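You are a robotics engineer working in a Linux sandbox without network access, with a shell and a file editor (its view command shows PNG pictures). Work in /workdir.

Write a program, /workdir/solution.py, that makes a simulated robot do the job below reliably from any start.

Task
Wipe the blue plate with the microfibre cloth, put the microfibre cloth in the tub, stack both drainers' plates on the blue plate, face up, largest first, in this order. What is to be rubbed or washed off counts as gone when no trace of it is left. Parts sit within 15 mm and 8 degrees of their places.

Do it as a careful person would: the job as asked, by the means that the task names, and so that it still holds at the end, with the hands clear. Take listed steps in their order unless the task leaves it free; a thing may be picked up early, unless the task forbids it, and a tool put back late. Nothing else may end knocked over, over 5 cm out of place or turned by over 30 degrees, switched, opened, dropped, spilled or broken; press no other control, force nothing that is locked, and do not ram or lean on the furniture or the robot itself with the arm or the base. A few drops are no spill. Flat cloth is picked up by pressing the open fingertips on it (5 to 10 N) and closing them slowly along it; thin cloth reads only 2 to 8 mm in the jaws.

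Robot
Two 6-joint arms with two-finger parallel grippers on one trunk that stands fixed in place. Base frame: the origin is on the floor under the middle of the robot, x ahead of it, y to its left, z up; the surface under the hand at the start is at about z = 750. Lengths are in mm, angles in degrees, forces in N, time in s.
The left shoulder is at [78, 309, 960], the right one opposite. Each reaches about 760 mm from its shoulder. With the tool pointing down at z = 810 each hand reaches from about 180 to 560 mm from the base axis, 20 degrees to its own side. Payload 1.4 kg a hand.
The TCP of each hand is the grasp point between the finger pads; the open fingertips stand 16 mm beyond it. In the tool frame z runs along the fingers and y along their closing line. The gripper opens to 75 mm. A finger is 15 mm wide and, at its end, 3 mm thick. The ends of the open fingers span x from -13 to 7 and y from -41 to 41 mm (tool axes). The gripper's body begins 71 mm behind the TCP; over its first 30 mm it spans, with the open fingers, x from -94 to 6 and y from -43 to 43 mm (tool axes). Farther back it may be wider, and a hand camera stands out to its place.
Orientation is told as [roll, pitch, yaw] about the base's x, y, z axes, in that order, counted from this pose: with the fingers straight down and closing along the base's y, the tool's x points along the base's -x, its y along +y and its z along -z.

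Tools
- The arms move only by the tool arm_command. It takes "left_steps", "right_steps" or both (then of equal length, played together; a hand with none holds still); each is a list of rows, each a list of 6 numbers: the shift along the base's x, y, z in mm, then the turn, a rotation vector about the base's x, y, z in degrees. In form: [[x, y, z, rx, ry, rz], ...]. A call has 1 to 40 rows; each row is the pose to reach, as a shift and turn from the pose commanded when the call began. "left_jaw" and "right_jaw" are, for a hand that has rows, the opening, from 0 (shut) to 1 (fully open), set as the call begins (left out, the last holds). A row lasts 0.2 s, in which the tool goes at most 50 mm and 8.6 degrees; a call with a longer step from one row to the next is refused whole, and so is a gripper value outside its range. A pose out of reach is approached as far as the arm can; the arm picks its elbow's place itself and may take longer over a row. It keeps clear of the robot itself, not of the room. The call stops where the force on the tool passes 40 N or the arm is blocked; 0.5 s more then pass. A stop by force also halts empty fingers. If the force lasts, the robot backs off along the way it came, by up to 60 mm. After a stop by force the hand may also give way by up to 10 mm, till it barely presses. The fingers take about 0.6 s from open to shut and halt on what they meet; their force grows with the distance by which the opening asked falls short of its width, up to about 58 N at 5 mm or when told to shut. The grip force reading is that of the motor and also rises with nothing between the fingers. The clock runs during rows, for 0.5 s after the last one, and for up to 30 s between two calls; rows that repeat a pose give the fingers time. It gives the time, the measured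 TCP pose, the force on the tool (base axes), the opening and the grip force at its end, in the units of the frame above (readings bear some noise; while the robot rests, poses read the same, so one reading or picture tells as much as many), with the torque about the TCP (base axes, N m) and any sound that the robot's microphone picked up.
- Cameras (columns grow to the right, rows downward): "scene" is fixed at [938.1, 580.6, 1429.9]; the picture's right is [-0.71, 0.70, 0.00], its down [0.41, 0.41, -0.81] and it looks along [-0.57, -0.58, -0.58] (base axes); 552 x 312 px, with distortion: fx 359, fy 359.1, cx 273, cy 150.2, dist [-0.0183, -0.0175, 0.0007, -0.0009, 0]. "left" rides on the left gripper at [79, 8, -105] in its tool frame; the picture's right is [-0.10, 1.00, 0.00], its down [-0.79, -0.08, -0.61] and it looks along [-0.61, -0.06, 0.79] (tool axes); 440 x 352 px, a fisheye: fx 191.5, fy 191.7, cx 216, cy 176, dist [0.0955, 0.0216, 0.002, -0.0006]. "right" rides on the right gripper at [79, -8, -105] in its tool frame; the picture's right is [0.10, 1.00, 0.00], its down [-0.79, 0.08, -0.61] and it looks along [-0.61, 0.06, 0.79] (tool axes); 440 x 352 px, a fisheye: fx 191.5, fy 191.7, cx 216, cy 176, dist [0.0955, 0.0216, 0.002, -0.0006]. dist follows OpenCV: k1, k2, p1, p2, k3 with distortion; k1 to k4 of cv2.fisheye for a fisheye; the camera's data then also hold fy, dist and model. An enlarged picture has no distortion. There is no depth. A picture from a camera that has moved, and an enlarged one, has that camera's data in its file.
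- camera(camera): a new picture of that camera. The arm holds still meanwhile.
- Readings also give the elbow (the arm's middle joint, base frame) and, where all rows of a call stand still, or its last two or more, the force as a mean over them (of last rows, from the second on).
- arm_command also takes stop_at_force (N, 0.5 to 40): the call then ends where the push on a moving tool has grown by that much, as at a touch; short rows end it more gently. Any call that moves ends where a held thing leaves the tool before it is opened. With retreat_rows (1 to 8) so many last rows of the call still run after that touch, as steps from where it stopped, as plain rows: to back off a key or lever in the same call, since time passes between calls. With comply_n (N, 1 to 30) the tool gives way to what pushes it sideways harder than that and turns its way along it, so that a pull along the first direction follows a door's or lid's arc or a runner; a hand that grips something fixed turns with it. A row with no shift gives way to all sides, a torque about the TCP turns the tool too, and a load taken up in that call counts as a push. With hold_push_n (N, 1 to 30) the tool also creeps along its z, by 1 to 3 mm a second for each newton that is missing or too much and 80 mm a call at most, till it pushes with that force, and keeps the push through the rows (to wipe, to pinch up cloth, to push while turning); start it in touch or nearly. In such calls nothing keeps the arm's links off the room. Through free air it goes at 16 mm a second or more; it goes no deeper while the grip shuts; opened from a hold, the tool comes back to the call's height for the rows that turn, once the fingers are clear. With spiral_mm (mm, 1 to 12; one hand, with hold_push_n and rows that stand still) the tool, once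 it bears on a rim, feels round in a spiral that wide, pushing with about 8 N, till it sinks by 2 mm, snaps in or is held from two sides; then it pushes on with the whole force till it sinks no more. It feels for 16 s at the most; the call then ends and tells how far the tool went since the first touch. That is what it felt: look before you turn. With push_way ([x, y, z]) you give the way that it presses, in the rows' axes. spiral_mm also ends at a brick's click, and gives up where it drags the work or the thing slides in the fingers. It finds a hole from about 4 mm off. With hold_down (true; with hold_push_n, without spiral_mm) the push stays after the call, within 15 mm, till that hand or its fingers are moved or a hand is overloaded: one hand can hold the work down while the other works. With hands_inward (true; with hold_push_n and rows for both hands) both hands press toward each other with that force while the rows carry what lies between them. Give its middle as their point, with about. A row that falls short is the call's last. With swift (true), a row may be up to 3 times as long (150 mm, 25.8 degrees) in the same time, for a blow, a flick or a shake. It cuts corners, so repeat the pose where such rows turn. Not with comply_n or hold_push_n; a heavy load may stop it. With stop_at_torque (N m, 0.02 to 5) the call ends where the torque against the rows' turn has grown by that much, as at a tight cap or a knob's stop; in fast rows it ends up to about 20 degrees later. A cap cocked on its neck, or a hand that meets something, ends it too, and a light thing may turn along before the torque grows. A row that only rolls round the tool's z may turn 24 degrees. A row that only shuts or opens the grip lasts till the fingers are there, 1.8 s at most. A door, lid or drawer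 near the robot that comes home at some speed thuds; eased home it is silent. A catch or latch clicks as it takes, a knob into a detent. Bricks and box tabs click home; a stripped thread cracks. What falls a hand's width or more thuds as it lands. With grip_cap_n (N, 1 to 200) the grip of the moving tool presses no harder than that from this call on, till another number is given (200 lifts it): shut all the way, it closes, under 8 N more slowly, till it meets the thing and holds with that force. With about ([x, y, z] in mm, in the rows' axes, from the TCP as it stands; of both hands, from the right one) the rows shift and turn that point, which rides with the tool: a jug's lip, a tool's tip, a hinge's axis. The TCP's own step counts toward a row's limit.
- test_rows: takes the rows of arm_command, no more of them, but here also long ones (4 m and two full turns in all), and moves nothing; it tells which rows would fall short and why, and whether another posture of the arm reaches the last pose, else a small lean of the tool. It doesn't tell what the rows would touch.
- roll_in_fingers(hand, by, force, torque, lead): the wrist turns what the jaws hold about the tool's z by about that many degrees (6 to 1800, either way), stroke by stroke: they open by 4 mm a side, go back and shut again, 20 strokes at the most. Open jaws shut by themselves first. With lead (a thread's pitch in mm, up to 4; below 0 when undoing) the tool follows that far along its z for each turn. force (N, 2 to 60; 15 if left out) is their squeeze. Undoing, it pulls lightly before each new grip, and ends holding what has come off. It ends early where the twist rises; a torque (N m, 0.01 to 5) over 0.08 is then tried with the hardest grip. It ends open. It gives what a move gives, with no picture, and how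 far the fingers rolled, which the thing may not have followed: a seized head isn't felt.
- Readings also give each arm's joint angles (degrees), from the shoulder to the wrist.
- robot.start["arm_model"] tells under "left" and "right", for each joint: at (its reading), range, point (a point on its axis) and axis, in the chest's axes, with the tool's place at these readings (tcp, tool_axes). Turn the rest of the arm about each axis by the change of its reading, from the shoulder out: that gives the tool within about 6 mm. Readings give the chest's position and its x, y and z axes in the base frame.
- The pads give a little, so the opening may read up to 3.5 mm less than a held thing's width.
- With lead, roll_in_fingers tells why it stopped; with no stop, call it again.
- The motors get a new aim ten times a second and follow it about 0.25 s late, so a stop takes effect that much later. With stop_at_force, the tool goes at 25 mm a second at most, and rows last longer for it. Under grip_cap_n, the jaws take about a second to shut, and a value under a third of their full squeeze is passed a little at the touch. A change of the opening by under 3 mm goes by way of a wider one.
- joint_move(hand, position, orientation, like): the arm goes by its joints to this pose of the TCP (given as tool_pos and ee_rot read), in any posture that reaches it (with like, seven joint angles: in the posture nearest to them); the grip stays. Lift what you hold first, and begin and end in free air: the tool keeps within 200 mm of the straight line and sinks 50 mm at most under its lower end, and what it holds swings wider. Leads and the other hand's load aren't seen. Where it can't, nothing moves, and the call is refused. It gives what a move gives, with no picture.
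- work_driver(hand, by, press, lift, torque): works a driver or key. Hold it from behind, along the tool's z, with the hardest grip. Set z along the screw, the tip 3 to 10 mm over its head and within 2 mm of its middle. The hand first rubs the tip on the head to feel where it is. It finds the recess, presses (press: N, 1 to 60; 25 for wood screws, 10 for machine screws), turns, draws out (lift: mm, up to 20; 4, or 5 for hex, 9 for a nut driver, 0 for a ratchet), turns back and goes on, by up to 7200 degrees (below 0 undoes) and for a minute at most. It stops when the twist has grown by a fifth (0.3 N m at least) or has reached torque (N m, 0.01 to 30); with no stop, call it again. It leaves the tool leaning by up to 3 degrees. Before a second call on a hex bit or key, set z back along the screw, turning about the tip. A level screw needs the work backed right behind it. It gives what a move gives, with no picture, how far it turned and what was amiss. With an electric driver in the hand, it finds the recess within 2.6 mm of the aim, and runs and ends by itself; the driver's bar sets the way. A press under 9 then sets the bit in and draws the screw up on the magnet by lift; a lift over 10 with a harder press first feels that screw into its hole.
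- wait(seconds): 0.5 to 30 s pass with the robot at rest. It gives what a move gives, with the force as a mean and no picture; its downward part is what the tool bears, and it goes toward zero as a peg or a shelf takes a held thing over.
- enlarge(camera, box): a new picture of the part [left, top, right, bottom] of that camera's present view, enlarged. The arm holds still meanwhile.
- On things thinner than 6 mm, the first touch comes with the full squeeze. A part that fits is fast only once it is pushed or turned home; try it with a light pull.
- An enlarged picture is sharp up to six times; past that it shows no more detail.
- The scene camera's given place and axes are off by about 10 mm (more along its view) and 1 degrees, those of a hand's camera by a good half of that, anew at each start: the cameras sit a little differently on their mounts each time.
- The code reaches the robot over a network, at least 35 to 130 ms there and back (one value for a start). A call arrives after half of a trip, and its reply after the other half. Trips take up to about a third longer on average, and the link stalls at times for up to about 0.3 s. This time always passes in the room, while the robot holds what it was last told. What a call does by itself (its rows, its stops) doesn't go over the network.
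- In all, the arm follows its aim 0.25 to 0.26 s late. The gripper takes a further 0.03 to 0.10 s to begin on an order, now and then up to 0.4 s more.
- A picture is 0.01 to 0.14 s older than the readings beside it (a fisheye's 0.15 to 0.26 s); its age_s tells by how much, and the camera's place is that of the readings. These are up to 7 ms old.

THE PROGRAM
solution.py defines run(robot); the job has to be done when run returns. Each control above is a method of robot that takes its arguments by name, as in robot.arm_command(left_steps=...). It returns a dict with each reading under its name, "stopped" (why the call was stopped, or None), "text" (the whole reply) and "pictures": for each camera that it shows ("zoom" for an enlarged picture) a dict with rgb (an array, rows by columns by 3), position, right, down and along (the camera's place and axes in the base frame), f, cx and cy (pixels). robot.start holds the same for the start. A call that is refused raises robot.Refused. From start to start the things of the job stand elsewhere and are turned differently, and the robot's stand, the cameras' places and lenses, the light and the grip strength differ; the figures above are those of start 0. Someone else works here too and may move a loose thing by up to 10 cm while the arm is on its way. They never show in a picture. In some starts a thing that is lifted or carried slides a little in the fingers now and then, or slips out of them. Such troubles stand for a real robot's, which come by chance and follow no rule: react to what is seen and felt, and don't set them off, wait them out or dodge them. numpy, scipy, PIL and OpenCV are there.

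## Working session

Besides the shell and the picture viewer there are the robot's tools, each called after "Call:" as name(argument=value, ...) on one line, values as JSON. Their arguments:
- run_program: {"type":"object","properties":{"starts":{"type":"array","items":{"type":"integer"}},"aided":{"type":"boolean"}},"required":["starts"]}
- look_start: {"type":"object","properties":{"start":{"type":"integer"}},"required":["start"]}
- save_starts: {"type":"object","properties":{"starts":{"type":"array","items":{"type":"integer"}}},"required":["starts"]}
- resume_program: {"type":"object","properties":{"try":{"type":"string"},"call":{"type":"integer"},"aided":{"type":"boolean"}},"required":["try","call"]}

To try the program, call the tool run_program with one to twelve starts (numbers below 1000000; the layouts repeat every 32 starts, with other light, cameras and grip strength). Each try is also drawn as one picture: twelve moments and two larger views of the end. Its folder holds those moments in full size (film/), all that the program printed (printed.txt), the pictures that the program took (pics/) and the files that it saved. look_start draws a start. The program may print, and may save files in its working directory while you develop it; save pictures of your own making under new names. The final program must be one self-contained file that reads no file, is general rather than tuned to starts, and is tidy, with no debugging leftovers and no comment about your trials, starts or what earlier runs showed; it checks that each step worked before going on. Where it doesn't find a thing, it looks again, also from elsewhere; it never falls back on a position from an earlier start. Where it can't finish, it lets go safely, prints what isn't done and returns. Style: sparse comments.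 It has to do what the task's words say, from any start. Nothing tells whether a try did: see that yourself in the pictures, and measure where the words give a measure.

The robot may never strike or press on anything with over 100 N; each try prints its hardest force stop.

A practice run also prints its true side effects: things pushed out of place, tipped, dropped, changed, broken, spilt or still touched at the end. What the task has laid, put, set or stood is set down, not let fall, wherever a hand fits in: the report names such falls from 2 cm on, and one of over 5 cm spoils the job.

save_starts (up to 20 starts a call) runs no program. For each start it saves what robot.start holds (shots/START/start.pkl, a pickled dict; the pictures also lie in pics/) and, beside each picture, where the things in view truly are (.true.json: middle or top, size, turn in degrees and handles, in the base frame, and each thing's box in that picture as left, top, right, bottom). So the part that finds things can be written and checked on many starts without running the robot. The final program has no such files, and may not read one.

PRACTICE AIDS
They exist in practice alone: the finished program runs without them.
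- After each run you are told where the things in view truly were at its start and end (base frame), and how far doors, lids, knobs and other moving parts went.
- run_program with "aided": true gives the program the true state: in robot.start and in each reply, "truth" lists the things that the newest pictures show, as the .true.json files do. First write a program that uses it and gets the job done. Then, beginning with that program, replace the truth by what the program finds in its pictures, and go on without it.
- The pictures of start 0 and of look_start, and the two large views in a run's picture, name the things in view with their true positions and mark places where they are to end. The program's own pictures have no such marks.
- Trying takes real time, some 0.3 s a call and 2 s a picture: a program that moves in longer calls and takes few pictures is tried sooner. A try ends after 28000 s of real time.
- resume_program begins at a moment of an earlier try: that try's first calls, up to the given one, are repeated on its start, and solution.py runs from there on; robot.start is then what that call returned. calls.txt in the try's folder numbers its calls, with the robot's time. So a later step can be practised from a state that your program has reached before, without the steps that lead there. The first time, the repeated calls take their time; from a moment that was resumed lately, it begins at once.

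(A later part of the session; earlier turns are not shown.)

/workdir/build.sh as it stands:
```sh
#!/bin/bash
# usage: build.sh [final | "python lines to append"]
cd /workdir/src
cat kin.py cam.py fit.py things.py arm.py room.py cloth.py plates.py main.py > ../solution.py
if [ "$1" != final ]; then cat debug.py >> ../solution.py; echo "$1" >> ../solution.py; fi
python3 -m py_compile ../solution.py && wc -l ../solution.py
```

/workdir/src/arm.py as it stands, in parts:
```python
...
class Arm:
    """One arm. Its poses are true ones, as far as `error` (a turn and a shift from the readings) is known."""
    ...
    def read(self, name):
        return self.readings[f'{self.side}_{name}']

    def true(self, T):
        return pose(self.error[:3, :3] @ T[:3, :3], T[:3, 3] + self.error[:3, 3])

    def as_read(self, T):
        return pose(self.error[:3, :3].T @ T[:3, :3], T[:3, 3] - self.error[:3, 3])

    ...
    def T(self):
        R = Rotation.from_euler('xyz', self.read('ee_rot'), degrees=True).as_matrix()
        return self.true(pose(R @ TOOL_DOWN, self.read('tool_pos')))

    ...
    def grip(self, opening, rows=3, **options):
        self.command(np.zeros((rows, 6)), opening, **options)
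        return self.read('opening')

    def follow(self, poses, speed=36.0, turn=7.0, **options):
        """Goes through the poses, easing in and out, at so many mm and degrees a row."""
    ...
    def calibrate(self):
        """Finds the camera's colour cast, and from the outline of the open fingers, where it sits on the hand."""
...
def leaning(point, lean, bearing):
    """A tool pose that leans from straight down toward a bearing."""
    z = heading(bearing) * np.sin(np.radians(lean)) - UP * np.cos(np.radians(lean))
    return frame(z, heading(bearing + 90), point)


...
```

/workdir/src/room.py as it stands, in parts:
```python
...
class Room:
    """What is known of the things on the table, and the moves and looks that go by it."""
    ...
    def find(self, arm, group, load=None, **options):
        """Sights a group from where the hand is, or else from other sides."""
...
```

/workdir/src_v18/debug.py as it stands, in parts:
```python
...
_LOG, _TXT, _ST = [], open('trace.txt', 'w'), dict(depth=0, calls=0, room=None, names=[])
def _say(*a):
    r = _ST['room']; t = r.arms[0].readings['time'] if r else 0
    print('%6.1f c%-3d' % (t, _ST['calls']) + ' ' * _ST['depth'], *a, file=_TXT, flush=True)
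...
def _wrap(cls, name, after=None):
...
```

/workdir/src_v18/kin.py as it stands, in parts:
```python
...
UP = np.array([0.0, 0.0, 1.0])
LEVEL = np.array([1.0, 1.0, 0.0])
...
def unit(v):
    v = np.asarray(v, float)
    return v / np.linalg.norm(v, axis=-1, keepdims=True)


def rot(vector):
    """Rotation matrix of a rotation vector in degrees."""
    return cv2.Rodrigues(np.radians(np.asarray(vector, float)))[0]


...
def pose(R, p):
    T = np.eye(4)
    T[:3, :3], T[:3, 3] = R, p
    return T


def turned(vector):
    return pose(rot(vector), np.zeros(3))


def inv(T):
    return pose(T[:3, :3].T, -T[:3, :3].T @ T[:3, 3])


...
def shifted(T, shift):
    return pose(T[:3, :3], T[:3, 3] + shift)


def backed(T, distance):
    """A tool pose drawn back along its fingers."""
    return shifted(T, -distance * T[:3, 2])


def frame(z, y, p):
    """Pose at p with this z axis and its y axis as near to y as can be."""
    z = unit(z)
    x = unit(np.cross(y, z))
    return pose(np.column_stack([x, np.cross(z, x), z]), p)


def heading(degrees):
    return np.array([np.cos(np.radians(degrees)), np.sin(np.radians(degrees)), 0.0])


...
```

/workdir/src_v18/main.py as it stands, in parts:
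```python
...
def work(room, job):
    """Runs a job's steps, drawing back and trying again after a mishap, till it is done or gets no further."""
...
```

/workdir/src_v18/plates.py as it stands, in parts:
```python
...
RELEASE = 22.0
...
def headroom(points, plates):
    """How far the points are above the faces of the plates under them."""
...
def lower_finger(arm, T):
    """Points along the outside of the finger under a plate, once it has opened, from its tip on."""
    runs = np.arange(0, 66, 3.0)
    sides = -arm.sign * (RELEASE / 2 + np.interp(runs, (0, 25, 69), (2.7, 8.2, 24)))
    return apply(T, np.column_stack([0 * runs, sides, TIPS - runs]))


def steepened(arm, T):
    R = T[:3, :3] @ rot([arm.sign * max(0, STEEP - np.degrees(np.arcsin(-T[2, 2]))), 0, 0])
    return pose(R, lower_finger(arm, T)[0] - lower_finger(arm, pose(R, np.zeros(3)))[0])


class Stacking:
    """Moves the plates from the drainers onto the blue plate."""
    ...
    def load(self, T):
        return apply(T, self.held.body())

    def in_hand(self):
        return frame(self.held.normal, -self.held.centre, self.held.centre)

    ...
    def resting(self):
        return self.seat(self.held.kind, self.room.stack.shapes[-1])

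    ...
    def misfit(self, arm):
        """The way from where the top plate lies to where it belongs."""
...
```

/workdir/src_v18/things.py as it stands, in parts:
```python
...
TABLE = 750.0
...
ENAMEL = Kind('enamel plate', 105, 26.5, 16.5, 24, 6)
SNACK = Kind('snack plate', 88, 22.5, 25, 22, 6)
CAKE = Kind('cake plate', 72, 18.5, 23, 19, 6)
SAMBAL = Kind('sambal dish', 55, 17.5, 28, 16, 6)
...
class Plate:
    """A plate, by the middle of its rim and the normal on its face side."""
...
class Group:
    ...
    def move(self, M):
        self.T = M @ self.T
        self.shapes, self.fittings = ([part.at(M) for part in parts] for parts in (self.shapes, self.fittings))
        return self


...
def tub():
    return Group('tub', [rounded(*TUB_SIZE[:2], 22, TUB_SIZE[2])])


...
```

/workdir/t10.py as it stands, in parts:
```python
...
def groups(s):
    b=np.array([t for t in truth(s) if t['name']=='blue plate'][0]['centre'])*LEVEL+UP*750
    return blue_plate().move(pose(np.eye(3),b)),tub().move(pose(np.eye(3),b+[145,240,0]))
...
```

```bash
cd /workdir; for f in x1.py x2.py x3.py drags.py slides.py; do echo "--- $f"; cat $f; done; for r in runs/035_*; do echo $r; grep  "< misfit" $r/trace.txt | tail -4 | cut -c1-220; done
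```

```text
--- x1.py
def run(robot):
    Z = [[0] * 6]
    def top(tag, r):
        t = [t for t in robot.camera(camera='right').get('truth') or [] if t['name'] == 'microfibre cloth']
        print(tag, r['right_tool_pos'], r['right_opening'], r['right_finger_force'], t and (t[0]['centre'], t[0]['top_z']))
    if CAP: top('cap', robot.arm_command(right_steps=Z * 2, right_jaw=0, grip_cap_n=CAP))
    top('up', robot.arm_command(right_steps=[[0, 0, 25 * k, 0, 0, 0] for k in range(1, 6)]))
    for k in range(2):
        r = robot.arm_command(right_steps=[[-10 * k, -20 * k, 0, 0, 0, 0] for k in (1, 2, 3, 4, 5, 4, 3, 2, 1, 0)])
    top('swung', r)
    top('down', robot.arm_command(right_steps=[[0, 0, -15 * k, 0, 0, 0] for k in range(1, 6)]))
    robot.arm_command(right_steps=Z * 2, right_jaw=1)
    top('end', robot.arm_command(right_steps=[[0, 0, 15 * k, 0, 0, 0] for k in range(1, 8)]))
CAP = 0
--- x2.py
def setup(robot):
    room = Room(robot); w = Wiping(room); left, right = room.arms
    for g, x, y, yaw in ((room.stack, 440, -40, 0), (room.racks[left], 390, 260, -90), (room.racks[right], 354, -340, 89), (room.tub, 585, 200, 0)):
        room.groups.append(g.move(pose(rot(yaw * UP), [x, y, TABLE])))
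    left.calibrate(); room.find(left, room.stack, stray=3)
    w.wiped = w.clean = True; w.last = right; w.source = T = right.T; w.spot = T[:3, 3]
    right.follow([shifted(T, 60 * UP), w.above(right, T, CARRY)], speed=20)
    return room, w, left, right
--- x3.py
def run(robot):
    try:
        room, w, left, right = setup(robot)
        P = np.array([440, -40, 1050.])
        right.follow([leaning(P, 35, 36)], speed=20, jaw=30)
        G = backed(leaning(P - 120 * UP + [10, 5, 0], 80, -45), -15)
        room.travel(left, backed(G, 90), jaw=75); left.follow([G], speed=15); left.grip(0, 4, grip_cap_n=200)
        for lean, roll in ((80, 0), (80, -80), (80, 80), (35, 0)):
            T = leaning(P, lean, 36) @ turned([0, 0, roll])
            right.follow([shifted(T, -15 * UP)], speed=20)
            try:
                right.follow([shifted(T, 60 * UP)], speed=12)
                left.follow([shifted(G, -50 * UP)], speed=12)
                right.follow([shifted(T, 110 * UP)], speed=12)
                right.grip(30, 8)
            except Trouble as e: print(e)
            print(lean, roll, right.T[:3, 3], left.T[:3, 3], right.read('contact_force'), left.read('contact_force'), left.read('opening'), _tr())
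            if _truth('microfibre cloth')['top_z'] < right.T[2, 3] - 50: break
            left.follow([G], speed=15)
    except Exception: print(traceback.format_exc()[-900:])
--- drags.py
import re,sys,glob,numpy as np
R={}
for d in sorted(glob.glob(sys.argv[1])):
    L=open(d+'/trace.txt').read().split('\n')
    k=-1;want=False
    for l in L:
        m=re.search(r'> place (\w+)',l)
        if m: k+=1; side=m.group(1); want=True
        m=re.search(r'< approach \((?:np\.\w+\()?(-?[\d.]+)\)?, (?:np\.\w+\()?(-?[\d.]+)',l)
        if m: b,t=float(m.group(1)),float(m.group(2))
        m=re.search(r'< misfit \[([^\]]*)\]',l)
        if m and want:
            want=False; w=np.array(m.group(1).split(),float)[:2]; u=np.array([np.cos(np.radians(b)),np.sin(np.radians(b))])
            R.setdefault((k,side),[]).append([w@u,u[0]*w[1]-u[1]*w[0],b,t,w[0],w[1]])
np.set_printoptions(precision=1,suppress=True,linewidth=200)
for k,v in sorted(R.items()):
    v=np.array(v); print(k,len(v),'along',v[:,0].round(),'mean %.1f'%v[:,0].mean(),'| across mean %.1f sd %.1f'%(v[:,1].mean(),v[:,1].std()),'| xy',v[:,4:].mean(0),'bearing',v[:,2].mean().round(),'tilt',v[:,3].mean().round())
--- slides.py
import re,sys,glob,numpy as np
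for d in sorted(glob.glob(sys.argv[1])):
    L=open(d+'/trace.txt').read().split('\n')
    out=[];cur=None
    for l in L:
        if '> place' in l: cur=[]; out.append(cur)
        m=re.search(r'< sight_held centre.*slope (\S+) pivot (\S+) depth (\S+)',l)
        if m: cur.append([float(x) for x in m.groups()])
    s=' | '.join('%.0f,%.0f,%.0f'%tuple(np.ptp(np.array(c),axis=0)) + '(%.0f)'%c[0][1] for c in out if c)
    P=[re.search(r'array\(\[(.*)\]\)',l) for l in L if 'patch#' in l]
    P=[np.array(m.group(1).split(','),float)[:2].round() if m else None for m in P]
    print(d[-7:], s, ' cloth', *P[:2])
runs/035_start10
 319.5 c207  < misfit [1.3 5.6 0. ] top-under [-1.9 -3.4  0.8] n [-0.3 -0.2] top z 805.7 T:cake  [  1.  -6. 799.] tilt 0
 352.5 c230  < misfit [-2.3 -1.5 -0. ] top-under [3.3 3.2 6.9] n [-0.7  0.3] top z 812.6 T:cake  [  2.  -4. 805.] tilt 0
 381.4 c249  < misfit [-2.2 -2.   0. ] top-under [2.  4.4 4.4] n [0.1 0.2] top z 817.0 T:samba [  4.   0. 811.] tilt 0
 413.0 c270  < misfit [ 7.2  0.8 -0. ] top-under [-8.7 -2.1  6.8] n [-2.4  1.5] top z 823.9 T:samba [ -5.  -1. 819.] tilt 3
runs/035_start27
 364.1 c236  < misfit [ 0.6 -3.  -0. ] top-under [6.5 3.7 5. ] n [-0.5 -0. ] top z 815.4 T:samba [ -8.   1. 811.] tilt 0
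 401.0 c261  < misfit [10.7 -5.4 -0. ] top-under [-8.8  5.   8.7] n [-3.7  0.2] top z 824.3 T:samba [-17.   6. 820.] tilt 3
 406.6 c263   < misfit [10.4 -4.8 -0. ] top-under [-8.4  4.4  8.8] n [-3.5  0.1] top z 824.4 T:samba [-17.   6. 820.] tilt 3
 415.0 c270  < misfit [ 2.1  2.3 -0. ] top-under [-0.1 -2.7  9.6] n [-4.5  2.9] top z 825.2 T:samba [ -7.  -3. 819.] tilt 5
runs/035_start44
 357.5 c226  < misfit [ 2.5  0.1 -0. ] top-under [0.6 0.1 5.1] n [-0.3  0.5] top z 816.5 T:samba [ -2.  -2. 811.] tilt 0
 389.5 c248  < misfit [ 9.2 -5.4  0. ] top-under [-7.2  5.8  5.9] n [-1.1  0.1] top z 822.3 T:samba [ -9.   4. 817.] tilt 1
 394.0 c250   < misfit [10.2 -4.6 -0. ] top-under [-8.2  4.8  7.1] n [-1.3  0.2] top z 823.4 T:samba [ -9.   4. 817.] tilt 1
 405.6 c258  < misfit [-0.2  1.7 -0. ] top-under [ 2.1 -1.3  7.5] n [-2.1  0.4] top z 823.8 T:samba [  1.  -4. 817.] tilt 1
runs/035_start55
 371.7 c233  < misfit [-1.4  1.8 -0. ] top-under [8.3 0.  5.2] n [-0.   0.4] top z 815.1 T:samba [ -3.  -4. 811.] tilt 0
 405.9 c257  < misfit [ 8.  -1.4  0. ] top-under [-7.1  3.1  5.8] n [-0.5  0.2] top z 821.0 T:samba [-11.   0. 817.] tilt 0
 410.6 c259   < misfit [ 9.2 -1.6 -0. ] top-under [-8.   3.2  7.1] n [-0.8  0.3] top z 822.3 T:samba [-11.   0. 817.] tilt 0
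 421.9 c269  < misfit [ 2.6  3.4 -0. ] top-under [-1.2 -1.9  7.5] n [-0.7  0.4] top z 822.7 T:samba [ -5.  -6. 817.] tilt 0
```

```bash
cd /workdir; cat >> src/debug.py <<'E'
def _pile():
    ts = _ST['room'].arms[0].readings.get('truth') or []
    b = [t for t in ts if t['name'] == 'blue plate']
    if not b: return ''
    c = np.array(b[0]['centre']) * LEVEL
    ps = sorted([t for t in ts if t['name'] in [k.name for k in (ENAMEL, SNACK, CAKE, SAMBAL)] and np.linalg.norm((t['centre'] - c)[:2]) < 60], key=lambda t: t['centre'][2])
    return ' '.join('%s(%d,%d,%d|%s)' % (t['name'][:3], *(t['centre'] - c), t['tilt']) for t in ps)
_step = Stacking.step
def _s(self):
    room = self.room; keep = room.robot, room.mishaps, dict(room.arms[0].readings)
    room.robot = room.mishaps = None
    for a in room.arms: a.robot = None
    room.arms[0].readings.pop('pictures', None)
    with open('state_%06.1f.pkl' % keep[2]['time'], 'wb') as f: pickle.dump(self, f)
    room.robot, room.mishaps = keep[:2]
    for a in room.arms: a.robot = keep[0]
    _step(self)
    if self.held is None: _say('PILE', _pile())
Stacking.step = _s
E
./build.sh ""; grep -n "place left" -A22 runs/035_start44/trace.txt | tail -24 | cut -c1-170 | grep -v "fit#\|sight_held"; grep -n "place left" -A22 runs/035_start27/trace.txt | tail -24 | cut -c1-170 | grep -v "fit#\|sight_held"; tail -3 runs/035_start27/calls.txt
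```

```text
1520 ../solution.py
--
378: 372.6 c237 > place left
381- 372.6 c238   < approach (-35, np.float64(7.0))
382- 378.6 c239  l n24   [412.  45. 917.] lag [ -5.  -6. -11.] op 2.4 F [2. 0. 3.] T:samba [ 17.   2. 901.] tilt 8 
386- 381.1 c241  l n5   [405.  37. 863.] lag [2. 1. 2.] op 2.4 F [0. 0. 3.] T:samba [  8.  -9. 847.] tilt 7 
390- 383.0 c243  l n3   [406.  36. 845.] lag [ 1.  2. -0.] op 2.4 F [-1. -0.  4.] T:samba [  9. -10. 830.] tilt 7 
391- 384.2 c244  l n3   [407.  36. 836.] lag [-1.  2. -3.] op 2.4 F [0. 1. 3.] T:samba [ 10. -10. 822.] tilt 7 
392- 384.2 c244  > release left 
393- 385.4 c245   l n2 jaw22  [407.  36. 836.] lag [-0. -0.  0.] op 21.7 F [0. 0. 4.] T:samba [  7.  -9. 819.] tilt 1 
394- 388.1 c246   l n11   [388.  50. 840.] lag [-4.  4.  3.] op 21.7 F [ 4. -1. -2.] T:samba [ -9.   4. 818.] tilt 2 
395- 389.5 c247   l n4   [374.  60. 899.] lag [ 7. -4.  8.] op 21.7 F [-2.  1. -4.] T:samba [ -9.   4. 817.] tilt 1 
396- 389.5 c247 > misfit left
398- 389.5 c248  < misfit [ 9.2 -5.4  0. ] top-under [-7.2  5.8  5.9] n [-1.1  0.1] top z 822.3 T:samba [ -9.   4. 817.] tilt 1
399- 389.5 c248 > nudge left 
400- 389.5 c248   < stance lean 10 bearing -37
--
385: 382.1 c250 > place left
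388- 382.1 c251   < approach (-35, np.float64(7.0))
389- 389.4 c252  l n29   [456. -58. 920.] lag [ -4.  -3. -14.] op 2.3 F [-4.  3.  2.] T:samba [ 11.  -5. 904.] tilt 7 
393- 392.4 c254  l n5   [451. -61. 861.] lag [-0.  0.  2.] op 2.3 F [-1.  2.  1.] T:samba [  6.  -7. 846.] tilt 8 
397- 394.5 c256  l n3   [450. -62. 843.] lag [0. 1. 0.] op 2.3 F [0. 0. 2.] T:samba [  5.  -7. 829.] tilt 8 
398- 395.6 c257  l n3   [451. -63. 836.] lag [-1.  1. -3.] op 2.3 F [1. 0. 2.] T:samba [  6.  -8. 823.] tilt 7 
399- 395.6 c257  > release left 
400- 396.8 c258   l n2 jaw22  [451. -63. 836.] lag [0. 0. 0.] op 22.4 F [ 1. -0.  2.] T:samba [  3.  -6. 821.] tilt 1 
401- 399.6 c259   l n11   [431. -49. 837.] lag [-4.  2.  4.] op 22.4 F [ 7. -6. -2.] T:samba [-17.   6. 820.] tilt 2 
402- 401.0 c260   l n4   [419. -38. 893.] lag [ 5. -7. 11.] op 22.4 F [-0.  1. -4.] T:samba [-17.   6. 820.] tilt 3 
403- 401.0 c260 > misfit left
406- 401.0 c261  < misfit [10.7 -5.4 -0. ] top-under [-8.8  5.   8.7] n [-3.7  0.2] top z 824.3 T:samba [-17.   6. 820.] tilt 3
407- 401.0 c261 > nudge left 
271 415.0 s arm_command
272 415.1 s camera
273 419.3 s arm_command
```

Call:
run_program(starts=[10,27,44,55,3,21], aided=true)

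```text
start 10: the program ran to its end; ended at 112 s after 68 calls; force stops 0; side effects: none; picture: runs/036_start10/film.png
truly, at the start (base frame, mm): microfibre cloth middle [627.0, -271.0, 767.0], its own corners [[518.0, -238.0, 756.0], [626.0, -274.0, 753.0], [676.0, -313.0, 753.0], [629.0, -275.0, 791.0]], 31% lying open; blue plate middle [490.0, -40.0, 765.0], turned -90.0 degrees; cloth tub top [635.0, 200.0, 754.0], turned -90.0 degrees; enamel plate middle [421.0, 361.0, 848.0], turned -76.0 degrees; enamel plate middle [449.0, -444.0, 848.0], turned 115.0 degrees; snack plate middle [411.0, 310.0, 833.0], turned -76.0 degrees; snack plate middle [403.0, 267.0, 833.0], turned -76.0 degrees; snack plate middle [449.0, -392.0, 833.0], turned 115.0 degrees; cake plate middle [394.0, 216.0, 819.0], turned -76.0 degrees; cake plate middle [449.0, -341.0, 819.0], turned 115.0 degrees; sambal dish middle [385.0, 167.0, 803.0], turned -76.0 degrees; sambal dish middle [449.0, -291.0, 803.0], turned 115.0 degrees; checked towel middle [394.0, -648.0, 777.0], its own corners [[384.0, -630.0, 751.0], [414.0, -743.0, 773.0], [366.0, -654.0, 800.0], [413.0, -518.0, 751.0]], 17% lying open; plate drainer middle [402.0, 259.0, 828.0], turned -101.0 degrees; plate drainer middle [449.0, -340.0, 828.0], turned 90.0 degrees
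truly, at the end (base frame, mm): microfibre cloth middle [634.0, 224.0, 775.0], its own corners [[635.0, 148.0, 757.0], [688.0, 147.0, 757.0], [677.0, 224.0, 757.0], [638.0, 220.0, 821.0]], 31% lying open; blue plate middle [490.0, -40.0, 765.0], turned -90.0 degrees; enamel plate middle [421.0, 361.0, 848.0], turned -76.0 degrees; enamel plate middle [449.0, -444.0, 848.0], turned 115.0 degrees; snack plate middle [411.0, 310.0, 833.0], turned -76.0 degrees; snack plate middle [403.0, 267.0, 833.0], turned -76.0 degrees; snack plate middle [449.0, -392.0, 833.0], turned 115.0 degrees; cake plate middle [394.0, 216.0, 819.0], turned -76.0 degrees; cake plate middle [449.0, -341.0, 819.0], turned 115.0 degrees; sambal dish middle [385.0, 167.0, 803.0], turned -76.0 degrees; sambal dish middle [449.0, -291.0, 803.0], turned 115.0 degrees; tub middle [635.0, 200.0, 772.0], turned -90.0 degrees; plate drainer middle [402.0, 259.0, 828.0], turned -101.0 degrees; lettered plate middle [882.0, 287.0, 821.0], turned -90.0 degrees; flowered plate middle [881.0, 286.0, 813.0], turned -78.0 degrees; ribbed plate middle [880.0, 287.0, 806.0], turned -115.0 degrees
tion is not allowed

During handling of the above exception, another exception occurred:

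Traceback (most recent call last):
  File "solution.py", line 1499, in run
    try: _run(robot)
         ~~~~^^^^^^^
  File "solution.py", line 1393, in run
    except room.mishaps as mishap:
TypeError: catching classes that do not inherit from BaseException is not allowed

start 27: the program ran to its end; ended at 111 s after 66 calls; force stops 0; side effects: none; picture: runs/036_start27/film.png
truly, at the start (base frame, mm): microfibre cloth middle [627.0, -321.0, 767.0], its own corners [[518.0, -288.0, 756.0], [626.0, -324.0, 753.0], [676.0, -363.0, 753.0], [629.0, -325.0, 791.0]], 31% lying open; blue plate middle [490.0, -90.0, 765.0], turned -90.0 degrees; cloth tub top [635.0, 150.0, 754.0], turned -90.0 degrees; enamel plate middle [440.0, 313.0, 848.0], turned -65.0 degrees; enamel plate middle [444.0, -499.0, 848.0], turned 118.0 degrees; snack plate middle [440.0, 261.0, 833.0], turned -65.0 degrees; snack plate middle [440.0, 217.0, 833.0], turned -65.0 degrees; snack plate middle [440.0, -447.0, 833.0], turned 118.0 degrees; cake plate middle [440.0, 166.0, 819.0], turned -65.0 degrees; cake plate middle [437.0, -396.0, 819.0], turned 118.0 degrees; sambal dish middle [440.0, 116.0, 803.0], turned -65.0 degrees; sambal dish middle [434.0, -346.0, 803.0], turned 118.0 degrees; plate drainer middle [437.0, -396.0, 828.0], turned 94.0 degrees; checked towel middle [394.0, -698.0, 777.0], its own corners [[384.0, -680.0, 751.0], [414.0, -793.0, 773.0], [366.0, -704.0, 800.0], [413.0, -568.0, 751.0]], 17% lying open; plate drainer middle [440.0, 209.0, 828.0], turned -90.0 degrees
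truly, at the end (base frame, mm): microfibre cloth middle [616.0, 145.0, 778.0], its own corners [[599.0, 46.0, 777.0], [608.0, 123.0, 796.0], [701.0, 213.0, 766.0], [592.0, 130.0, 756.0]], 28% lying open; blue plate middle [490.0, -90.0, 765.0], turned -90.0 degrees; cloth tub top [635.0, 150.0, 754.0], turned -90.0 degrees; enamel plate middle [440.0, 313.0, 848.0], turned -65.0 degrees; enamel plate middle [444.0, -499.0, 848.0], turned 118.0 degrees; snack plate middle [440.0, 261.0, 833.0], turned -65.0 degrees; snack plate middle [440.0, 217.0, 833.0], turned -65.0 degrees; snack plate middle [440.0, -447.0, 833.0], turned 118.0 degrees; cake plate middle [440.0, 166.0, 819.0], turned -65.0 degrees; cake plate middle [437.0, -396.0, 819.0], turned 118.0 degrees; sambal dish middle [440.0, 116.0, 803.0], turned -65.0 degrees; sambal dish middle [434.0, -346.0, 803.0], turned 118.0 degrees; tub middle [635.0, 150.0, 772.0], turned -90.0 degrees; plate drainer middle [440.0, 209.0, 828.0], turned -90.0 degrees; hanging loop middle [701.0, 191.0, 766.0]; plate drainer middle [437.0, -396.0, 828.0], turned 94.0 degrees
tion is not allowed

During handling of the above exception, another exception occurred:

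Traceback (most recent call last):
  File "solution.py", line 1499, in run
    try: _run(robot)
         ~~~~^^^^^^^
  File "solution.py", line 1393, in run
    except room.mishaps as mishap:
TypeError: catching classes that do not inherit from BaseException is not allowed

start 44: the program ran to its end; ended at 108 s after 62 calls; force stops 0; side effects: none; picture: runs/036_start44/film.png
truly, at the start (base frame, mm): microfibre cloth middle [577.0, -221.0, 767.0], its own corners [[468.0, -188.0, 756.0], [576.0, -224.0, 753.0], [626.0, -263.0, 753.0], [579.0, -225.0, 791.0]], 31% lying open; blue plate middle [440.0, 10.0, 765.0], turned -90.0 degrees; cloth tub top [585.0, 250.0, 754.0], turned -90.0 degrees; enamel plate middle [388.0, 419.0, 848.0], turned -63.0 degrees; enamel plate middle [358.0, -397.0, 848.0], turned 108.0 degrees; snack plate middle [390.0, 368.0, 833.0], turned -63.0 degrees; snack plate middle [392.0, 324.0, 833.0], turned -63.0 degrees; snack plate middle [364.0, -346.0, 833.0], turned 108.0 degrees; cake plate middle [394.0, 272.0, 819.0], turned -63.0 degrees; cake plate middle [370.0, -295.0, 819.0], turned 108.0 degrees; sambal dish middle [397.0, 222.0, 803.0], turned -63.0 degrees; sambal dish middle [376.0, -245.0, 803.0], turned 108.0 degrees; plate drainer middle [370.0, -294.0, 828.0], turned 83.0 degrees; plate drainer middle [392.0, 316.0, 828.0], turned -88.0 degrees; tub middle [585.0, 250.0, 772.0], turned -90.0 degrees
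truly, at the end (base frame, mm): microfibre cloth middle [577.0, 264.0, 778.0], its own corners [[576.0, 197.0, 757.0], [573.0, 269.0, 792.0], [663.0, 252.0, 774.0], [572.0, 222.0, 756.0]], 22% lying open; blue plate middle [440.0, 10.0, 765.0], turned -90.0 degrees; enamel plate middle [388.0, 419.0, 848.0], turned -63.0 degrees; enamel plate middle [358.0, -397.0, 848.0], turned 108.0 degrees; snack plate middle [390.0, 368.0, 833.0], turned -63.0 degrees; snack plate middle [392.0, 324.0, 833.0], turned -63.0 degrees; snack plate middle [364.0, -346.0, 833.0], turned 108.0 degrees; cake plate middle [394.0, 272.0, 819.0], turned -63.0 degrees; cake plate middle [370.0, -295.0, 819.0], turned 108.0 degrees; sambal dish middle [397.0, 222.0, 803.0], turned -63.0 degrees; sambal dish middle [376.0, -245.0, 803.0], turned 108.0 degrees; tub middle [585.0, 250.0, 772.0], turned -90.0 degrees; hanging loop middle [646.0, 234.0, 767.0]; plate drainer middle [392.0, 316.0, 828.0], turned -88.0 degrees; plate drainer middle [370.0, -294.0, 828.0], turned 83.0 degrees; lettered plate middle [832.0, 337.0, 821.0], turned -90.0 degrees
tion is not allowed

During handling of the above exception, another exception occurred:

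Traceback (most recent call last):
  File "solution.py", line 1499, in run
    try: _run(robot)
         ~~~~^^^^^^^
  File "solution.py", line 1393, in run
    except room.mishaps as mishap:
TypeError: catching classes that do not inherit from BaseException is not allowed

start 55: the program ran to its end; ended at 108 s after 62 calls; force stops 0; side effects: none; picture: runs/036_start55/film.png
truly, at the start (base frame, mm): microfibre cloth middle [577.0, -271.0, 767.0], its own corners [[469.0, -238.0, 756.0], [576.0, -273.0, 753.0], [626.0, -313.0, 753.0], [579.0, -275.0, 791.0]], 31% lying open; blue plate middle [440.0, -40.0, 765.0], turned -90.0 degrees; cloth tub top [585.0, 200.0, 754.0], turned -90.0 degrees; enamel plate middle [390.0, 363.0, 848.0], turned -65.0 degrees; enamel plate middle [352.0, -444.0, 848.0], turned 114.0 degrees; snack plate middle [390.0, 311.0, 833.0], turned -65.0 degrees; snack plate middle [390.0, 267.0, 833.0], turned -65.0 degrees; snack plate middle [353.0, -392.0, 833.0], turned 114.0 degrees; cake plate middle [390.0, 216.0, 819.0], turned -65.0 degrees; cake plate middle [354.0, -341.0, 819.0], turned 114.0 degrees; sambal dish middle [390.0, 166.0, 803.0], turned -65.0 degrees; sambal dish middle [355.0, -291.0, 803.0], turned 113.0 degrees; plate drainer middle [390.0, 260.0, 828.0], turned -90.0 degrees; plate drainer middle [354.0, -340.0, 828.0], turned 89.0 degrees
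truly, at the end (base frame, mm): microfibre cloth middle [584.0, 225.0, 776.0], its own corners [[548.0, 178.0, 756.0], [565.0, 219.0, 797.0], [668.0, 270.0, 770.0], [544.0, 230.0, 805.0]], 26% lying open; blue plate middle [440.0, -40.0, 765.0], turned -90.0 degrees; cloth tub top [585.0, 200.0, 754.0], turned -90.0 degrees; enamel plate middle [390.0, 363.0, 848.0], turned -65.0 degrees; enamel plate middle [352.0, -444.0, 848.0], turned 114.0 degrees; snack plate middle [390.0, 311.0, 833.0], turned -65.0 degrees; snack plate middle [390.0, 267.0, 833.0], turned -65.0 degrees; snack plate middle [353.0, -392.0, 833.0], turned 114.0 degrees; cake plate middle [390.0, 216.0, 819.0], turned -65.0 degrees; cake plate middle [354.0, -341.0, 819.0], turned 114.0 degrees; sambal dish middle [390.0, 166.0, 803.0], turned -65.0 degrees; sambal dish middle [355.0, -291.0, 803.0], turned 113.0 degrees; tub middle [585.0, 200.0, 772.0], turned -90.0 degrees; plate drainer middle [390.0, 260.0, 828.0], turned -90.0 degrees; hanging loop middle [658.0, 251.0, 769.0]; plate drainer middle [354.0, -340.0, 828.0], turned 89.0 degrees
tion is not allowed

During handling of the above exception, another exception occurred:

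Traceback (most recent call last):
  File "solution.py", line 1499, in run
    try: _run(robot)
         ~~~~^^^^^^^
  File "solution.py", line 1393, in run
    except room.mishaps as mishap:
TypeError: catching classes that do not inherit from BaseException is not allowed

start 3: the program ran to its end; ended at 111 s after 62 calls; force stops 0; side effects: none; picture: runs/036_start3/film.png
truly, at the start (base frame, mm): microfibre cloth middle [627.0, -271.0, 768.0], its own corners [[519.0, -240.0, 763.0], [626.0, -273.0, 753.0], [676.0, -312.0, 753.0], [629.0, -274.0, 791.0]], 31% lying open; blue plate middle [490.0, -40.0, 765.0], turned -90.0 degrees; cloth tub top [635.0, 200.0, 754.0], turned -90.0 degrees; enamel plate middle [418.0, 370.0, 848.0], turned -65.0 degrees; enamel plate middle [410.0, -445.0, 848.0], turned 103.0 degrees; snack plate middle [419.0, 318.0, 833.0], turned -65.0 degrees; snack plate middle [419.0, 274.0, 833.0], turned -65.0 degrees; snack plate middle [421.0, -394.0, 833.0], turned 103.0 degrees; cake plate middle [419.0, 222.0, 819.0], turned -65.0 degrees; cake plate middle [432.0, -344.0, 819.0], turned 103.0 degrees; sambal dish middle [419.0, 172.0, 803.0], turned -65.0 degrees; sambal dish middle [442.0, -295.0, 803.0], turned 103.0 degrees; checked towel middle [394.0, -648.0, 777.0], its own corners [[384.0, -630.0, 751.0], [414.0, -743.0, 773.0], [366.0, -654.0, 800.0], [414.0, -518.0, 751.0]], 17% lying open; plate drainer middle [419.0, 266.0, 828.0], turned -90.0 degrees; plate drainer middle [432.0, -343.0, 828.0], turned 78.0 degrees
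truly, at the end (base frame, mm): microfibre cloth middle [641.0, 219.0, 776.0], its own corners [[557.0, 113.0, 757.0], [647.0, 230.0, 810.0], [700.0, 176.0, 776.0], [604.0, 238.0, 827.0]], 30% lying open; blue plate middle [490.0, -40.0, 765.0], turned -90.0 degrees; cloth tub top [635.0, 200.0, 754.0], turned -90.0 degrees; enamel plate middle [418.0, 370.0, 848.0], turned -65.0 degrees; enamel plate middle [410.0, -445.0, 848.0], turned 103.0 degrees; snack plate middle [419.0, 318.0, 833.0], turned -65.0 degrees; snack plate middle [419.0, 274.0, 833.0], turned -65.0 degrees; snack plate middle [421.0, -394.0, 833.0], turned 103.0 degrees; cake plate middle [419.0, 222.0, 819.0], turned -65.0 degrees; cake plate middle [432.0, -344.0, 819.0], turned 103.0 degrees; sambal dish middle [419.0, 172.0, 803.0], turned -65.0 degrees; sambal dish middle [442.0, -295.0, 803.0], turned 103.0 degrees; tub middle [635.0, 200.0, 772.0], turned -90.0 degrees; hanging loop middle [679.0, 170.0, 767.0]; plate drainer middle [419.0, 266.0, 828.0], turned -90.0 degrees; plate drainer middle [432.0, -343.0, 828.0], turned 78.0 degrees
tion is not allowed

During handling of the above exception, another exception occurred:

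Traceback (most recent call last):
  File "solution.py", line 1499, in run
    try: _run(robot)
         ~~~~^^^^^^^
  File "solution.py", line 1393, in run
    except room.mishaps as mishap:
TypeError: catching classes that do not inherit from BaseException is not allowed

start 21: the program ran to its end; ended at 109 s after 62 calls; force stops 0; side effects: none; picture: runs/036_start21/film.png
truly, at the start (base frame, mm): microfibre cloth middle [627.0, -171.0, 767.0], its own corners [[518.0, -138.0, 756.0], [626.0, -174.0, 753.0], [676.0, -213.0, 753.0], [629.0, -175.0, 791.0]], 31% lying open; blue plate middle [490.0, 60.0, 765.0], turned -90.0 degrees; cloth tub top [635.0, 300.0, 754.0], turned -90.0 degrees; enamel plate middle [392.0, 461.0, 848.0], turned -55.0 degrees; enamel plate middle [394.0, -344.0, 848.0], turned 114.0 degrees; snack plate middle [401.0, 410.0, 833.0], turned -55.0 degrees; snack plate middle [409.0, 367.0, 833.0], turned -55.0 degrees; snack plate middle [395.0, -292.0, 833.0], turned 114.0 degrees; cake plate middle [417.0, 316.0, 819.0], turned -55.0 degrees; cake plate middle [395.0, -241.0, 819.0], turned 114.0 degrees; sambal dish middle [426.0, 267.0, 803.0], turned -55.0 degrees; sambal dish middle [396.0, -191.0, 803.0], turned 114.0 degrees; checked towel middle [394.0, -548.0, 777.0], its own corners [[384.0, -530.0, 751.0], [414.0, -643.0, 773.0], [366.0, -554.0, 800.0], [413.0, -418.0, 751.0]], 17% lying open; plate drainer middle [410.0, 359.0, 828.0], turned -80.0 degrees; plate drainer middle [395.0, -240.0, 828.0], turned 89.0 degrees
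truly, at the end (base frame, mm): microfibre cloth middle [641.0, 312.0, 777.0], its own corners [[577.0, 249.0, 757.0], [630.0, 305.0, 784.0], [699.0, 269.0, 758.0], [593.0, 323.0, 816.0]], 27% lying open; blue plate middle [488.0, 62.0, 765.0], turned -87.0 degrees; cloth tub top [635.0, 300.0, 754.0], turned -90.0 degrees; enamel plate middle [392.0, 461.0, 848.0], turned -55.0 degrees; enamel plate middle [394.0, -344.0, 848.0], turned 114.0 degrees; snack plate middle [401.0, 410.0, 833.0], turned -55.0 degrees; snack plate middle [409.0, 367.0, 833.0], turned -55.0 degrees; snack plate middle [395.0, -292.0, 833.0], turned 114.0 degrees; cake plate middle [417.0, 316.0, 819.0], turned -55.0 degrees; cake plate middle [395.0, -241.0, 819.0], turned 114.0 degrees; sambal dish middle [426.0, 267.0, 803.0], turned -55.0 degrees; sambal dish middle [396.0, -191.0, 803.0], turned 114.0 degrees; tub middle [635.0, 300.0, 772.0], turned -90.0 degrees; hanging loop middle [691.0, 253.0, 757.0]; plate drainer middle [410.0, 359.0, 828.0], turned -80.0 degrees; plate drainer middle [395.0, -240.0, 828.0], turned 89.0 degrees
tion is not allowed

During handling of the above exception, another exception occurred:

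Traceback (most recent call last):
  File "solution.py", line 1499, in run
    try: _run(robot)
         ~~~~^^^^^^^
  File "solution.py", line 1393, in run
    except room.mishaps as mishap:
TypeError: catching classes that do not inherit from BaseException is not allowed
```

```bash
cd /workdir; python3 - <<'E'
s=open('src/debug.py').read()
s=s[:s.index('_step = Stacking.step')]+'''_step = Stacking.step
def _s(self):
    _step(self)
    if self.held is None: _say('PILE', _pile())
Stacking.step = _s
'''
open('src/debug.py','w').write(s)
E
cat > y1.py <<'E'
def setup(robot):
    room = Room(robot); st = Stacking(room); left, right = room.arms
    for arm in room.arms:
        arm.follow([leaning([280, -250 * arm.sign, 1020], 25, 0)], jaw=75); arm.calibrate()
    ts = robot.camera(camera='scene')['truth']
    b = [t for t in ts if t['name'] == 'blue plate'][0]; c = np.array(b['centre']) * LEVEL + TABLE * UP
    room.groups.append(room.stack.move(pose(np.eye(3), c)))
    room.groups.append(room.tub.move(pose(np.eye(3), c + [145, 240, 0])))
    kinds = {k.name: k for k in (ENAMEL, SNACK, CAKE, SAMBAL)}
    plates = sorted([t for t in ts if t['name'] in kinds], key=lambda t: t['centre'][2])
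    for t in plates:
        if t['tilt'] < 30: room.stack.shapes.append(Plate(kinds[t['name']], np.array(t['centre']) + UP * kinds[t['name']].height / 2, UP))
    for arm in room.arms:
        d = [t for t in ts if t['name'] == 'plate drainer' and (t['centre'][1] - c[1]) * arm.sign < 0][0]
        rack = room.racks[arm]; n = len([t for t in plates if t['tilt'] > 30 and (t['centre'][1] - c[1]) * arm.sign < 0])
        rack.move(pose(rot(d['yaw' if 'yaw' in d else 'turn'] * UP), np.array(d['centre']) * LEVEL + TABLE * UP))
        rack.shapes = rack.shapes[len(rack.shapes) - n:]
        room.groups.append(rack)
    for arm in room.arms: room.find(arm, room.stack, stray=2)
    return room, st
_c0 = Arm.command
def _c1(self, rows, jaw=None, **o):
    if 'release' not in _ST['names'] or not SPLIT or len(rows) < 6: r = _c0(self, rows, jaw, **o)
    else:
        rows = np.array(rows); T0 = self.as_read(self.T); last = np.zeros(6)
        for k in range(1, len(rows) + 1, 2):
            part = rows[k - 1:k + 1]
            rel = [np.r_[p[:3] - last[:3], np.degrees(Rotation.from_matrix(rot(p[3:]) @ rot(last[3:]).T).as_rotvec())] for p in part]
            r = _c0(self, rel, jaw, **o); last = part[-1]
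            _say('     tip', lower_finger(self, self.T)[0] - _ST['room'].stack.middle * LEVEL, 'pitch %.0f' % np.degrees(np.arcsin(-self.T[2, 2])), ' '.join(_pile().split()[-3:]))
        return r
    if 'release' in _ST['names']: _say('     tip', lower_finger(self, self.T)[0] - _ST['room'].stack.middle * LEVEL, 'pitch %.0f' % np.degrees(np.arcsin(-self.T[2, 2])), ' '.join(_pile().split()[-3:]))
    return r
Arm.command = _c1
SPLIT = False
def run(robot):
    try:
        room, st = setup(robot)
        _say('PILE', _pile())
        work(room, st)
    except Exception: print(traceback.format_exc()[-900:])
E
python3 - <<'E'
import json
print(json.load(open('/workdir/shots/0/pics/000_scene.true.json'))['things'][:6])
E
for s in 10 27 44 55; do t=$(grep "> pick left" runs/035_start$s/trace.txt | tail -1 | awk '{print $1}'); t2=$(grep "> pick right" runs/035_start$s/trace.txt | tail -1 | awk '{print $1}'); echo $s $(grep " $t s" runs/035_start$s/calls.txt) / $(grep " $t2 s" runs/035_start$s/calls.txt); done
```

```text
[{'name': 'microfibre cloth', 'centre': [627.0, -271.0, 767.0], 'corners': [[712.0, -263.0, 758.0], [552.0, -211.0, 768.0], [518.0, -238.0, 756.0], [627.0, -339.0, 775.0]], 'top_z': 800.0, 'own_corners': [[518.0, -238.0, 756.0], [626.0, -274.0, 753.0], [676.0, -313.0, 753.0], [629.0, -275.0, 791.0]], 'lies_open': 0.31, 'box': [111, 151, 178, 189]}, {'name': 'blue plate', 'centre': [490.0, -40.0, 765.0], 'size': [246.0, 246.0, 30.0], 'yaw': -90.0, 'tilt': 0, 'foot_top_z': [750.0, 780.0], 'box': [181, 156, 270, 215]}, {'name': 'cloth tub', 'top': [635.0, 200.0, 754.0], 'size': [214.0, 174.0], 'yaw': -90.0}, {'name': 'enamel plate', 'centre': [405.0, 363.0, 848.0], 'size': [211.0, 211.0, 28.0], 'yaw': -61.0, 'tilt': 70, 'foot_top_z': [730.0, 967.0], 'box': [336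, 186, 402, 258]}, {'name': 'enamel plate', 'centre': [389.0, -452.0, 848.0], 'size': [211.0, 211.0, 28.0], 'yaw': 114.0, 'tilt': 70, 'foot_top_z': [730.0, 967.0], 'box': [144, 67, 200, 128]}, {'name': 'snack plate', 'centre': [408.0, 311.0, 833.0], 'size': [177.0, 177.0, 24.0], 'yaw': -61.0, 'tilt': 70, 'foot_top_z': [734.0, 932.0], 'box': [322, 187, 375, 246]}]
10 252 384.9 s arm_command / 231 352.5 s arm_command
27 239 368.1 s arm_command / 218 333.7 s arm_command
44 229 361.5 s arm_command / 205 324.9 s arm_command 206 324.9 s camera
55 236 375.7 s arm_command / 211 337.1 s arm_command
```

```bash
cd /workdir; ./build.sh "$(cat y1.py; echo SPLIT=True)"
```

```text
1554 ../solution.py
```

Call:
resume_program(try="runs/035_start10", call=252, aided=true)

```text
start 10: the program ran to its end; ended at 438 s after 45 calls; force stops 0; side effects: none; picture: runs/037_start10/film.png
truly, at the start (base frame, mm): microfibre cloth middle [627.0, -271.0, 767.0], its own corners [[518.0, -238.0, 756.0], [626.0, -274.0, 753.0], [676.0, -313.0, 753.0], [629.0, -275.0, 791.0]], 31% lying open; blue plate middle [490.0, -40.0, 765.0], turned -90.0 degrees; cloth tub top [635.0, 200.0, 754.0], turned -90.0 degrees; enamel plate middle [421.0, 361.0, 848.0], turned -76.0 degrees; enamel plate middle [449.0, -444.0, 848.0], turned 115.0 degrees; snack plate middle [411.0, 310.0, 833.0], turned -76.0 degrees; snack plate middle [403.0, 267.0, 833.0], turned -76.0 degrees; snack plate middle [449.0, -392.0, 833.0], turned 115.0 degrees; cake plate middle [394.0, 216.0, 819.0], turned -76.0 degrees; cake plate middle [449.0, -341.0, 819.0], turned 115.0 degrees; sambal dish middle [385.0, 167.0, 803.0], turned -76.0 degrees; sambal dish middle [449.0, -291.0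, 803.0], turned 115.0 degrees; checked towel middle [394.0, -648.0, 777.0], its own corners [[384.0, -630.0, 751.0], [414.0, -743.0, 773.0], [366.0, -654.0, 800.0], [413.0, -518.0, 751.0]], 17% lying open; plate drainer middle [402.0, 259.0, 828.0], turned -101.0 degrees; plate drainer middle [449.0, -340.0, 828.0], turned 90.0 degrees
truly, at the end (base frame, mm): microfibre cloth middle [620.0, 223.0, 776.0], its own corners [[614.0, 146.0, 757.0], [605.0, 216.0, 766.0], [710.0, 212.0, 771.0], [612.0, 277.0, 810.0]], 26% lying open; blue plate middle [490.0, -40.0, 765.0], turned -90.0 degrees; cloth tub top [635.0, 200.0, 754.0], turned -90.0 degrees; enamel plate middle [493.0, -44.0, 772.0], turned -50.0 degrees; enamel plate middle [493.0, -43.0, 778.0], turned 55.0 degrees; snack plate middle [496.0, -40.0, 789.0], turned -48.0 degrees; snack plate middle [495.0, -43.0, 795.0], turned -46.0 degrees; snack plate middle [497.0, -39.0, 783.0], turned 59.0 degrees; cake plate middle [489.0, -47.0, 799.0], turned -36.0 degrees; cake plate middle [488.0, -45.0, 805.0], turned 53.0 degrees; sambal dish middle [490.0, -42.0, 817.0], turned -39.0 degrees; sambal dish middle [487.0, -41.0, 811.0], turned 46.0 degrees; tub middle [635.0, 200.0, 772.0], turned -90.0 degrees; plate drainer middle [403.0, 263.0, 828.0], turned -100.0 degrees; hanging loop middle [702.0, 192.0, 765.0]; plate drainer middle [450.0, -342.0, 828.0], turned 90.0 degrees
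```

```bash
cd /workdir; cat > rel.sh <<'E'
#!/bin/bash
for r in "$@"; do echo $r; sed -n '/> release/,$p' runs/$r*/trace.txt | grep "release\|tip\|PILE\|< misfit\|nudge \|!!" | sed 's/^ *[0-9.]* c[0-9]* *//; s/T:.*//' | cut -c1-190; done
E
chmod +x rel.sh; grep PILE runs/037*/trace.txt | head -1;  sed -n '/> release/,$p' runs/037*/trace.txt | cut -c1-170 | head -40
```

```text
 387.9 c4   PILE ena(3,-4,772|0) ena(3,-3,778|0) sna(7,1,783|0) sna(6,0,789|0) sna(4,-3,795|0) cak(-1,-7,799|0) cak(-2,-5,805|0) sam(4,0,811|0)
 414.5 c23   > release left 
 416.1 c24    l n2 jaw22  [456. -16. 837.] lag [-0. -0.  0.] op 22.4 F [-0.  0.  2.] T:samba [  8.  -5. 818.] tilt 2 
 416.1 c24         tip [-27.7  21.7 816.9] pitch 34 cak(-2,-5,805|0) sam(4,0,811|0) sam(8,-5,818|2)
 417.1 c25    l n2   [459. -19. 835.] lag [-2.  2.  2.] op 22.3 F [-1.  2. -3.] T:samba [  9.  -6. 819.] tilt 2 
 417.1 c25         tip [-25.7  20.1 814.3] pitch 38 cak(-2,-5,805|0) sam(5,-1,811|1) sam(9,-6,819|2)
 418.1 c26    l n2   [462. -20. 835.] lag [-1.  0. -0.] op 22.3 F [ 0.  1. -2.] T:samba [ 10.  -7. 819.] tilt 1 
 418.1 c26         tip [-25.1  20.1 813.5] pitch 46 cak(-2,-5,805|0) sam(5,-1,811|0) sam(10,-7,819|1)
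 419.1 c27    l n2   [461. -19. 836.] lag [ 3. -2. -2.] op 22.4 F [-5.  3.  1.] T:samba [  8.  -7. 819.] tilt 1 
 419.1 c27         tip [-29.2  23.3 815.1] pitch 55 cak(-2,-5,805|0) sam(4,0,811|0) sam(8,-7,819|1)
 420.0 c28    l n2   [453. -15. 837.] lag [-3.  3.  6.] op 22.3 F [ 4. -2. -2.] T:samba [  1.  -4. 819.] tilt 1 
 420.0 c28         tip [-37.4  27.5 816. ] pitch 56 cak(-2,-5,805|0) sam(-3,3,811|0) sam(1,-4,819|1)
 421.0 c29    l n2   [439.  -6. 841.] lag [ 1. -1.  0.] op 22.3 F [ 5. -3. -2.] T:samba [ -9.   2. 818.] tilt 0 
 421.0 c29         tip [-51.   36.7 820.5] pitch 56 cak(-2,-5,805|0) sam(-12,6,811|1) sam(-9,2,818|0)
 421.8 c30    l n1   [435.  -2. 840.] lag [ 2. -2.  3.] op 22.4 F [ 6. -4. -2.] T:samba [ -9.   2. 818.] tilt 0 
 421.8 c30         tip [-56.   40.5 819. ] pitch 57 cak(-2,-5,805|0) sam(-12,6,811|1) sam(-9,2,818|0)
 423.2 c31    l n4   [425.   3. 902.] lag [ 2. -1.  6.] op 22.4 F [ 0.  0. -4.] T:samba [ -9.   2. 818.] tilt 0 
 423.2 c31         tip [-65.5  46.  881. ] pitch 57 cak(-2,-5,805|0) sam(-12,6,811|1) sam(-9,2,818|0)
 423.2 c31  PILE ena(3,-4,772|0) ena(3,-3,778|0) sna(7,1,783|0) sna(6,0,789|0) sna(4,-3,795|0) cak(-1,-7,799|0) cak(-2,-5,805|0) sam(-12,6,811|1) sam(-9,2,818|0)
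 423.2 c31  > misfit left
 423.2 c32   fit#11 misfit 0.85 [0.9 0.6 0.9 0.3 0.7 0.9 0.8 0.8 0.7 0.9] x [ 0.5  0.1  0.   0.7  0.  -0.4  0.4  0.  -0. ] 
 423.2 c32   < misfit [ 9.9 -0.8  0. ] top-under [-11.9   0.4   4.9] n [-0.1 -0.2] top z 824.5 T:samba [ -9.   2. 818.] tilt 0
 423.2 c32  > nudge left 
 423.2 c32    < stance lean 25 bearing -38
 427.9 c33   l n15 jaw0  [492. -36. 888.] lag [ -4.   1. -16.] op 0.0 F [-8.  8. -2.] T:samba [ -9.   2. 818.] tilt 0 
 427.9 c33   > misfit left
 427.9 c34    fit#12 nudge/misfit 0.85 [0.9 0.  0.9 0.6 0.7 0.9 0.  0.8 0.4 0.9] x [ 0.3 -0.2 -0.4 -0.5 -0.3 -0.5 -0.3 -0.2  0. ] 
 427.9 c34    < misfit [12.3  0.7  0. ] top-under [-14.2  -1.2   5.1] n [-0.8 -0.2] top z 824.8 T:samba [ -9.   2. 818.] tilt 0
 427.9 c34    < stance lean 25 bearing -38
 430.8 c35   l n6   [485. -38. 840.] lag [ 1.  2. -4.] op 0.0 F [-6.  6.  1.] T:samba [ -9.   2. 818.] tilt 0 
 431.6 c36   l n1   [485. -36. 834.] lag [ 0. -0.  1.] op 0.0 F [-7.  5.  1.] T:samba [ -9.   2. 818.] tilt 0 
 433.0 c37   l n4   [491. -41. 830.] lag [ -6.   5. -18.] op 0.0 F [-3.  3.  6.] T:samba [ -3.  -3. 817.] tilt 0 
 434.2 c38   l n3   [493. -38. 830.] lag [4. 3. 0.] op 0.0 F [-4.  2.  6.] T:samba [ -3.  -3. 817.] tilt 0 
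 435.1 c39   l n2   [495. -38. 830.] lag [ 3.  3. -0.] op 0.0 F [-9.  5.  4.] T:samba [ -2.  -3. 817.] tilt 0 
 436.1 c40   l n2   [497. -37. 830.] lag [ 1.  2. -0.] op 0.0 F [-9.  5.  4.] T:samba [  0.  -2. 817.] tilt 0 
 437.7 c41   l n5   [494. -27. 869.] lag [  2. -10.  31.] op 0.0 F [ 1. -1. -2.] T:samba [  0.  -2. 817.] tilt 0 
 437.7 c41  > misfit left
 437.7 c42   fit#13 misfit 0.84 [0.9 0.  0.9 0.7 0.7 0.9 0.  0.8 0.4 0.9] x [ 0.1 -0.3  0.2  0.1  0.2 -0.   0.   0.1  0. ] 
 437.7 c42   < misfit [3.  3.8 0. ] top-under [-4.9 -4.3  5. ] n [-1.  -0.4] top z 824.7 T:samba [  0.  -2. 817.] tilt 0
 437.7 c42  PILE ena(3,-4,772|0) ena(3,-3,778|0) sna(7,1,783|0) sna(6,0,789|0) sna(5,-3,795|0) cak(-1,-7,799|0) cak(-2,-5,805|0) sam(-3,-1,811|0) sam(0,-2,817|0)
 437.7 c42  > let_go
```

```bash
cd /workdir; cat > y2.py <<'E'
def offered(self, bearing, tilt, height=None):
    kind, under = self.held.kind, self.room.stack.shapes[-1].kind
    point = self.resting().centre + OUT * heading(bearing)
    if height is not None:
        point += (height + kind.radius * np.sin(np.radians(tilt))) * UP
    return frame(UP, -heading(bearing), point) @ turned([tilt, 0, 0]) @ inv(self.in_hand())
Stacking.offered = offered
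def release(self, arm, T):
    stack = self.room.stack
    T, back, path, rise = steepened(arm, T), -unit(T[:3, 2] * LEVEL), [], -np.inf
    for run in (3, 11, 19, 27, 35):
        rise = max(rise + 2, MARGIN - headroom(lower_finger(arm, shifted(T, run * back)), stack.shapes))
        path.append(shifted(T, run * back + rise * UP))
    _say('tip plan', *[lower_finger(arm, P)[0] - stack.middle * LEVEL for P in path])
    arm.grip(RELEASE, 2)
    stack.shapes.append(self.resting())
    self.held, self.nudges = None, 0
    arm.follow(path, speed=8, turn=4)
    arm.follow([shifted(backed(arm.T, 15), 55 * UP)], speed=25)
Stacking.release = release; _wrap(Stacking, 'release')
Stacking.centre = lambda self, arm: (self.misfit(arm), setattr(self, 'nudges', None))
E
./build.sh "$(cat y1.py y2.py; echo 'SPLIT=True; OUT=2.5; MARGIN=8')"
```

```text
1575 ../solution.py
```

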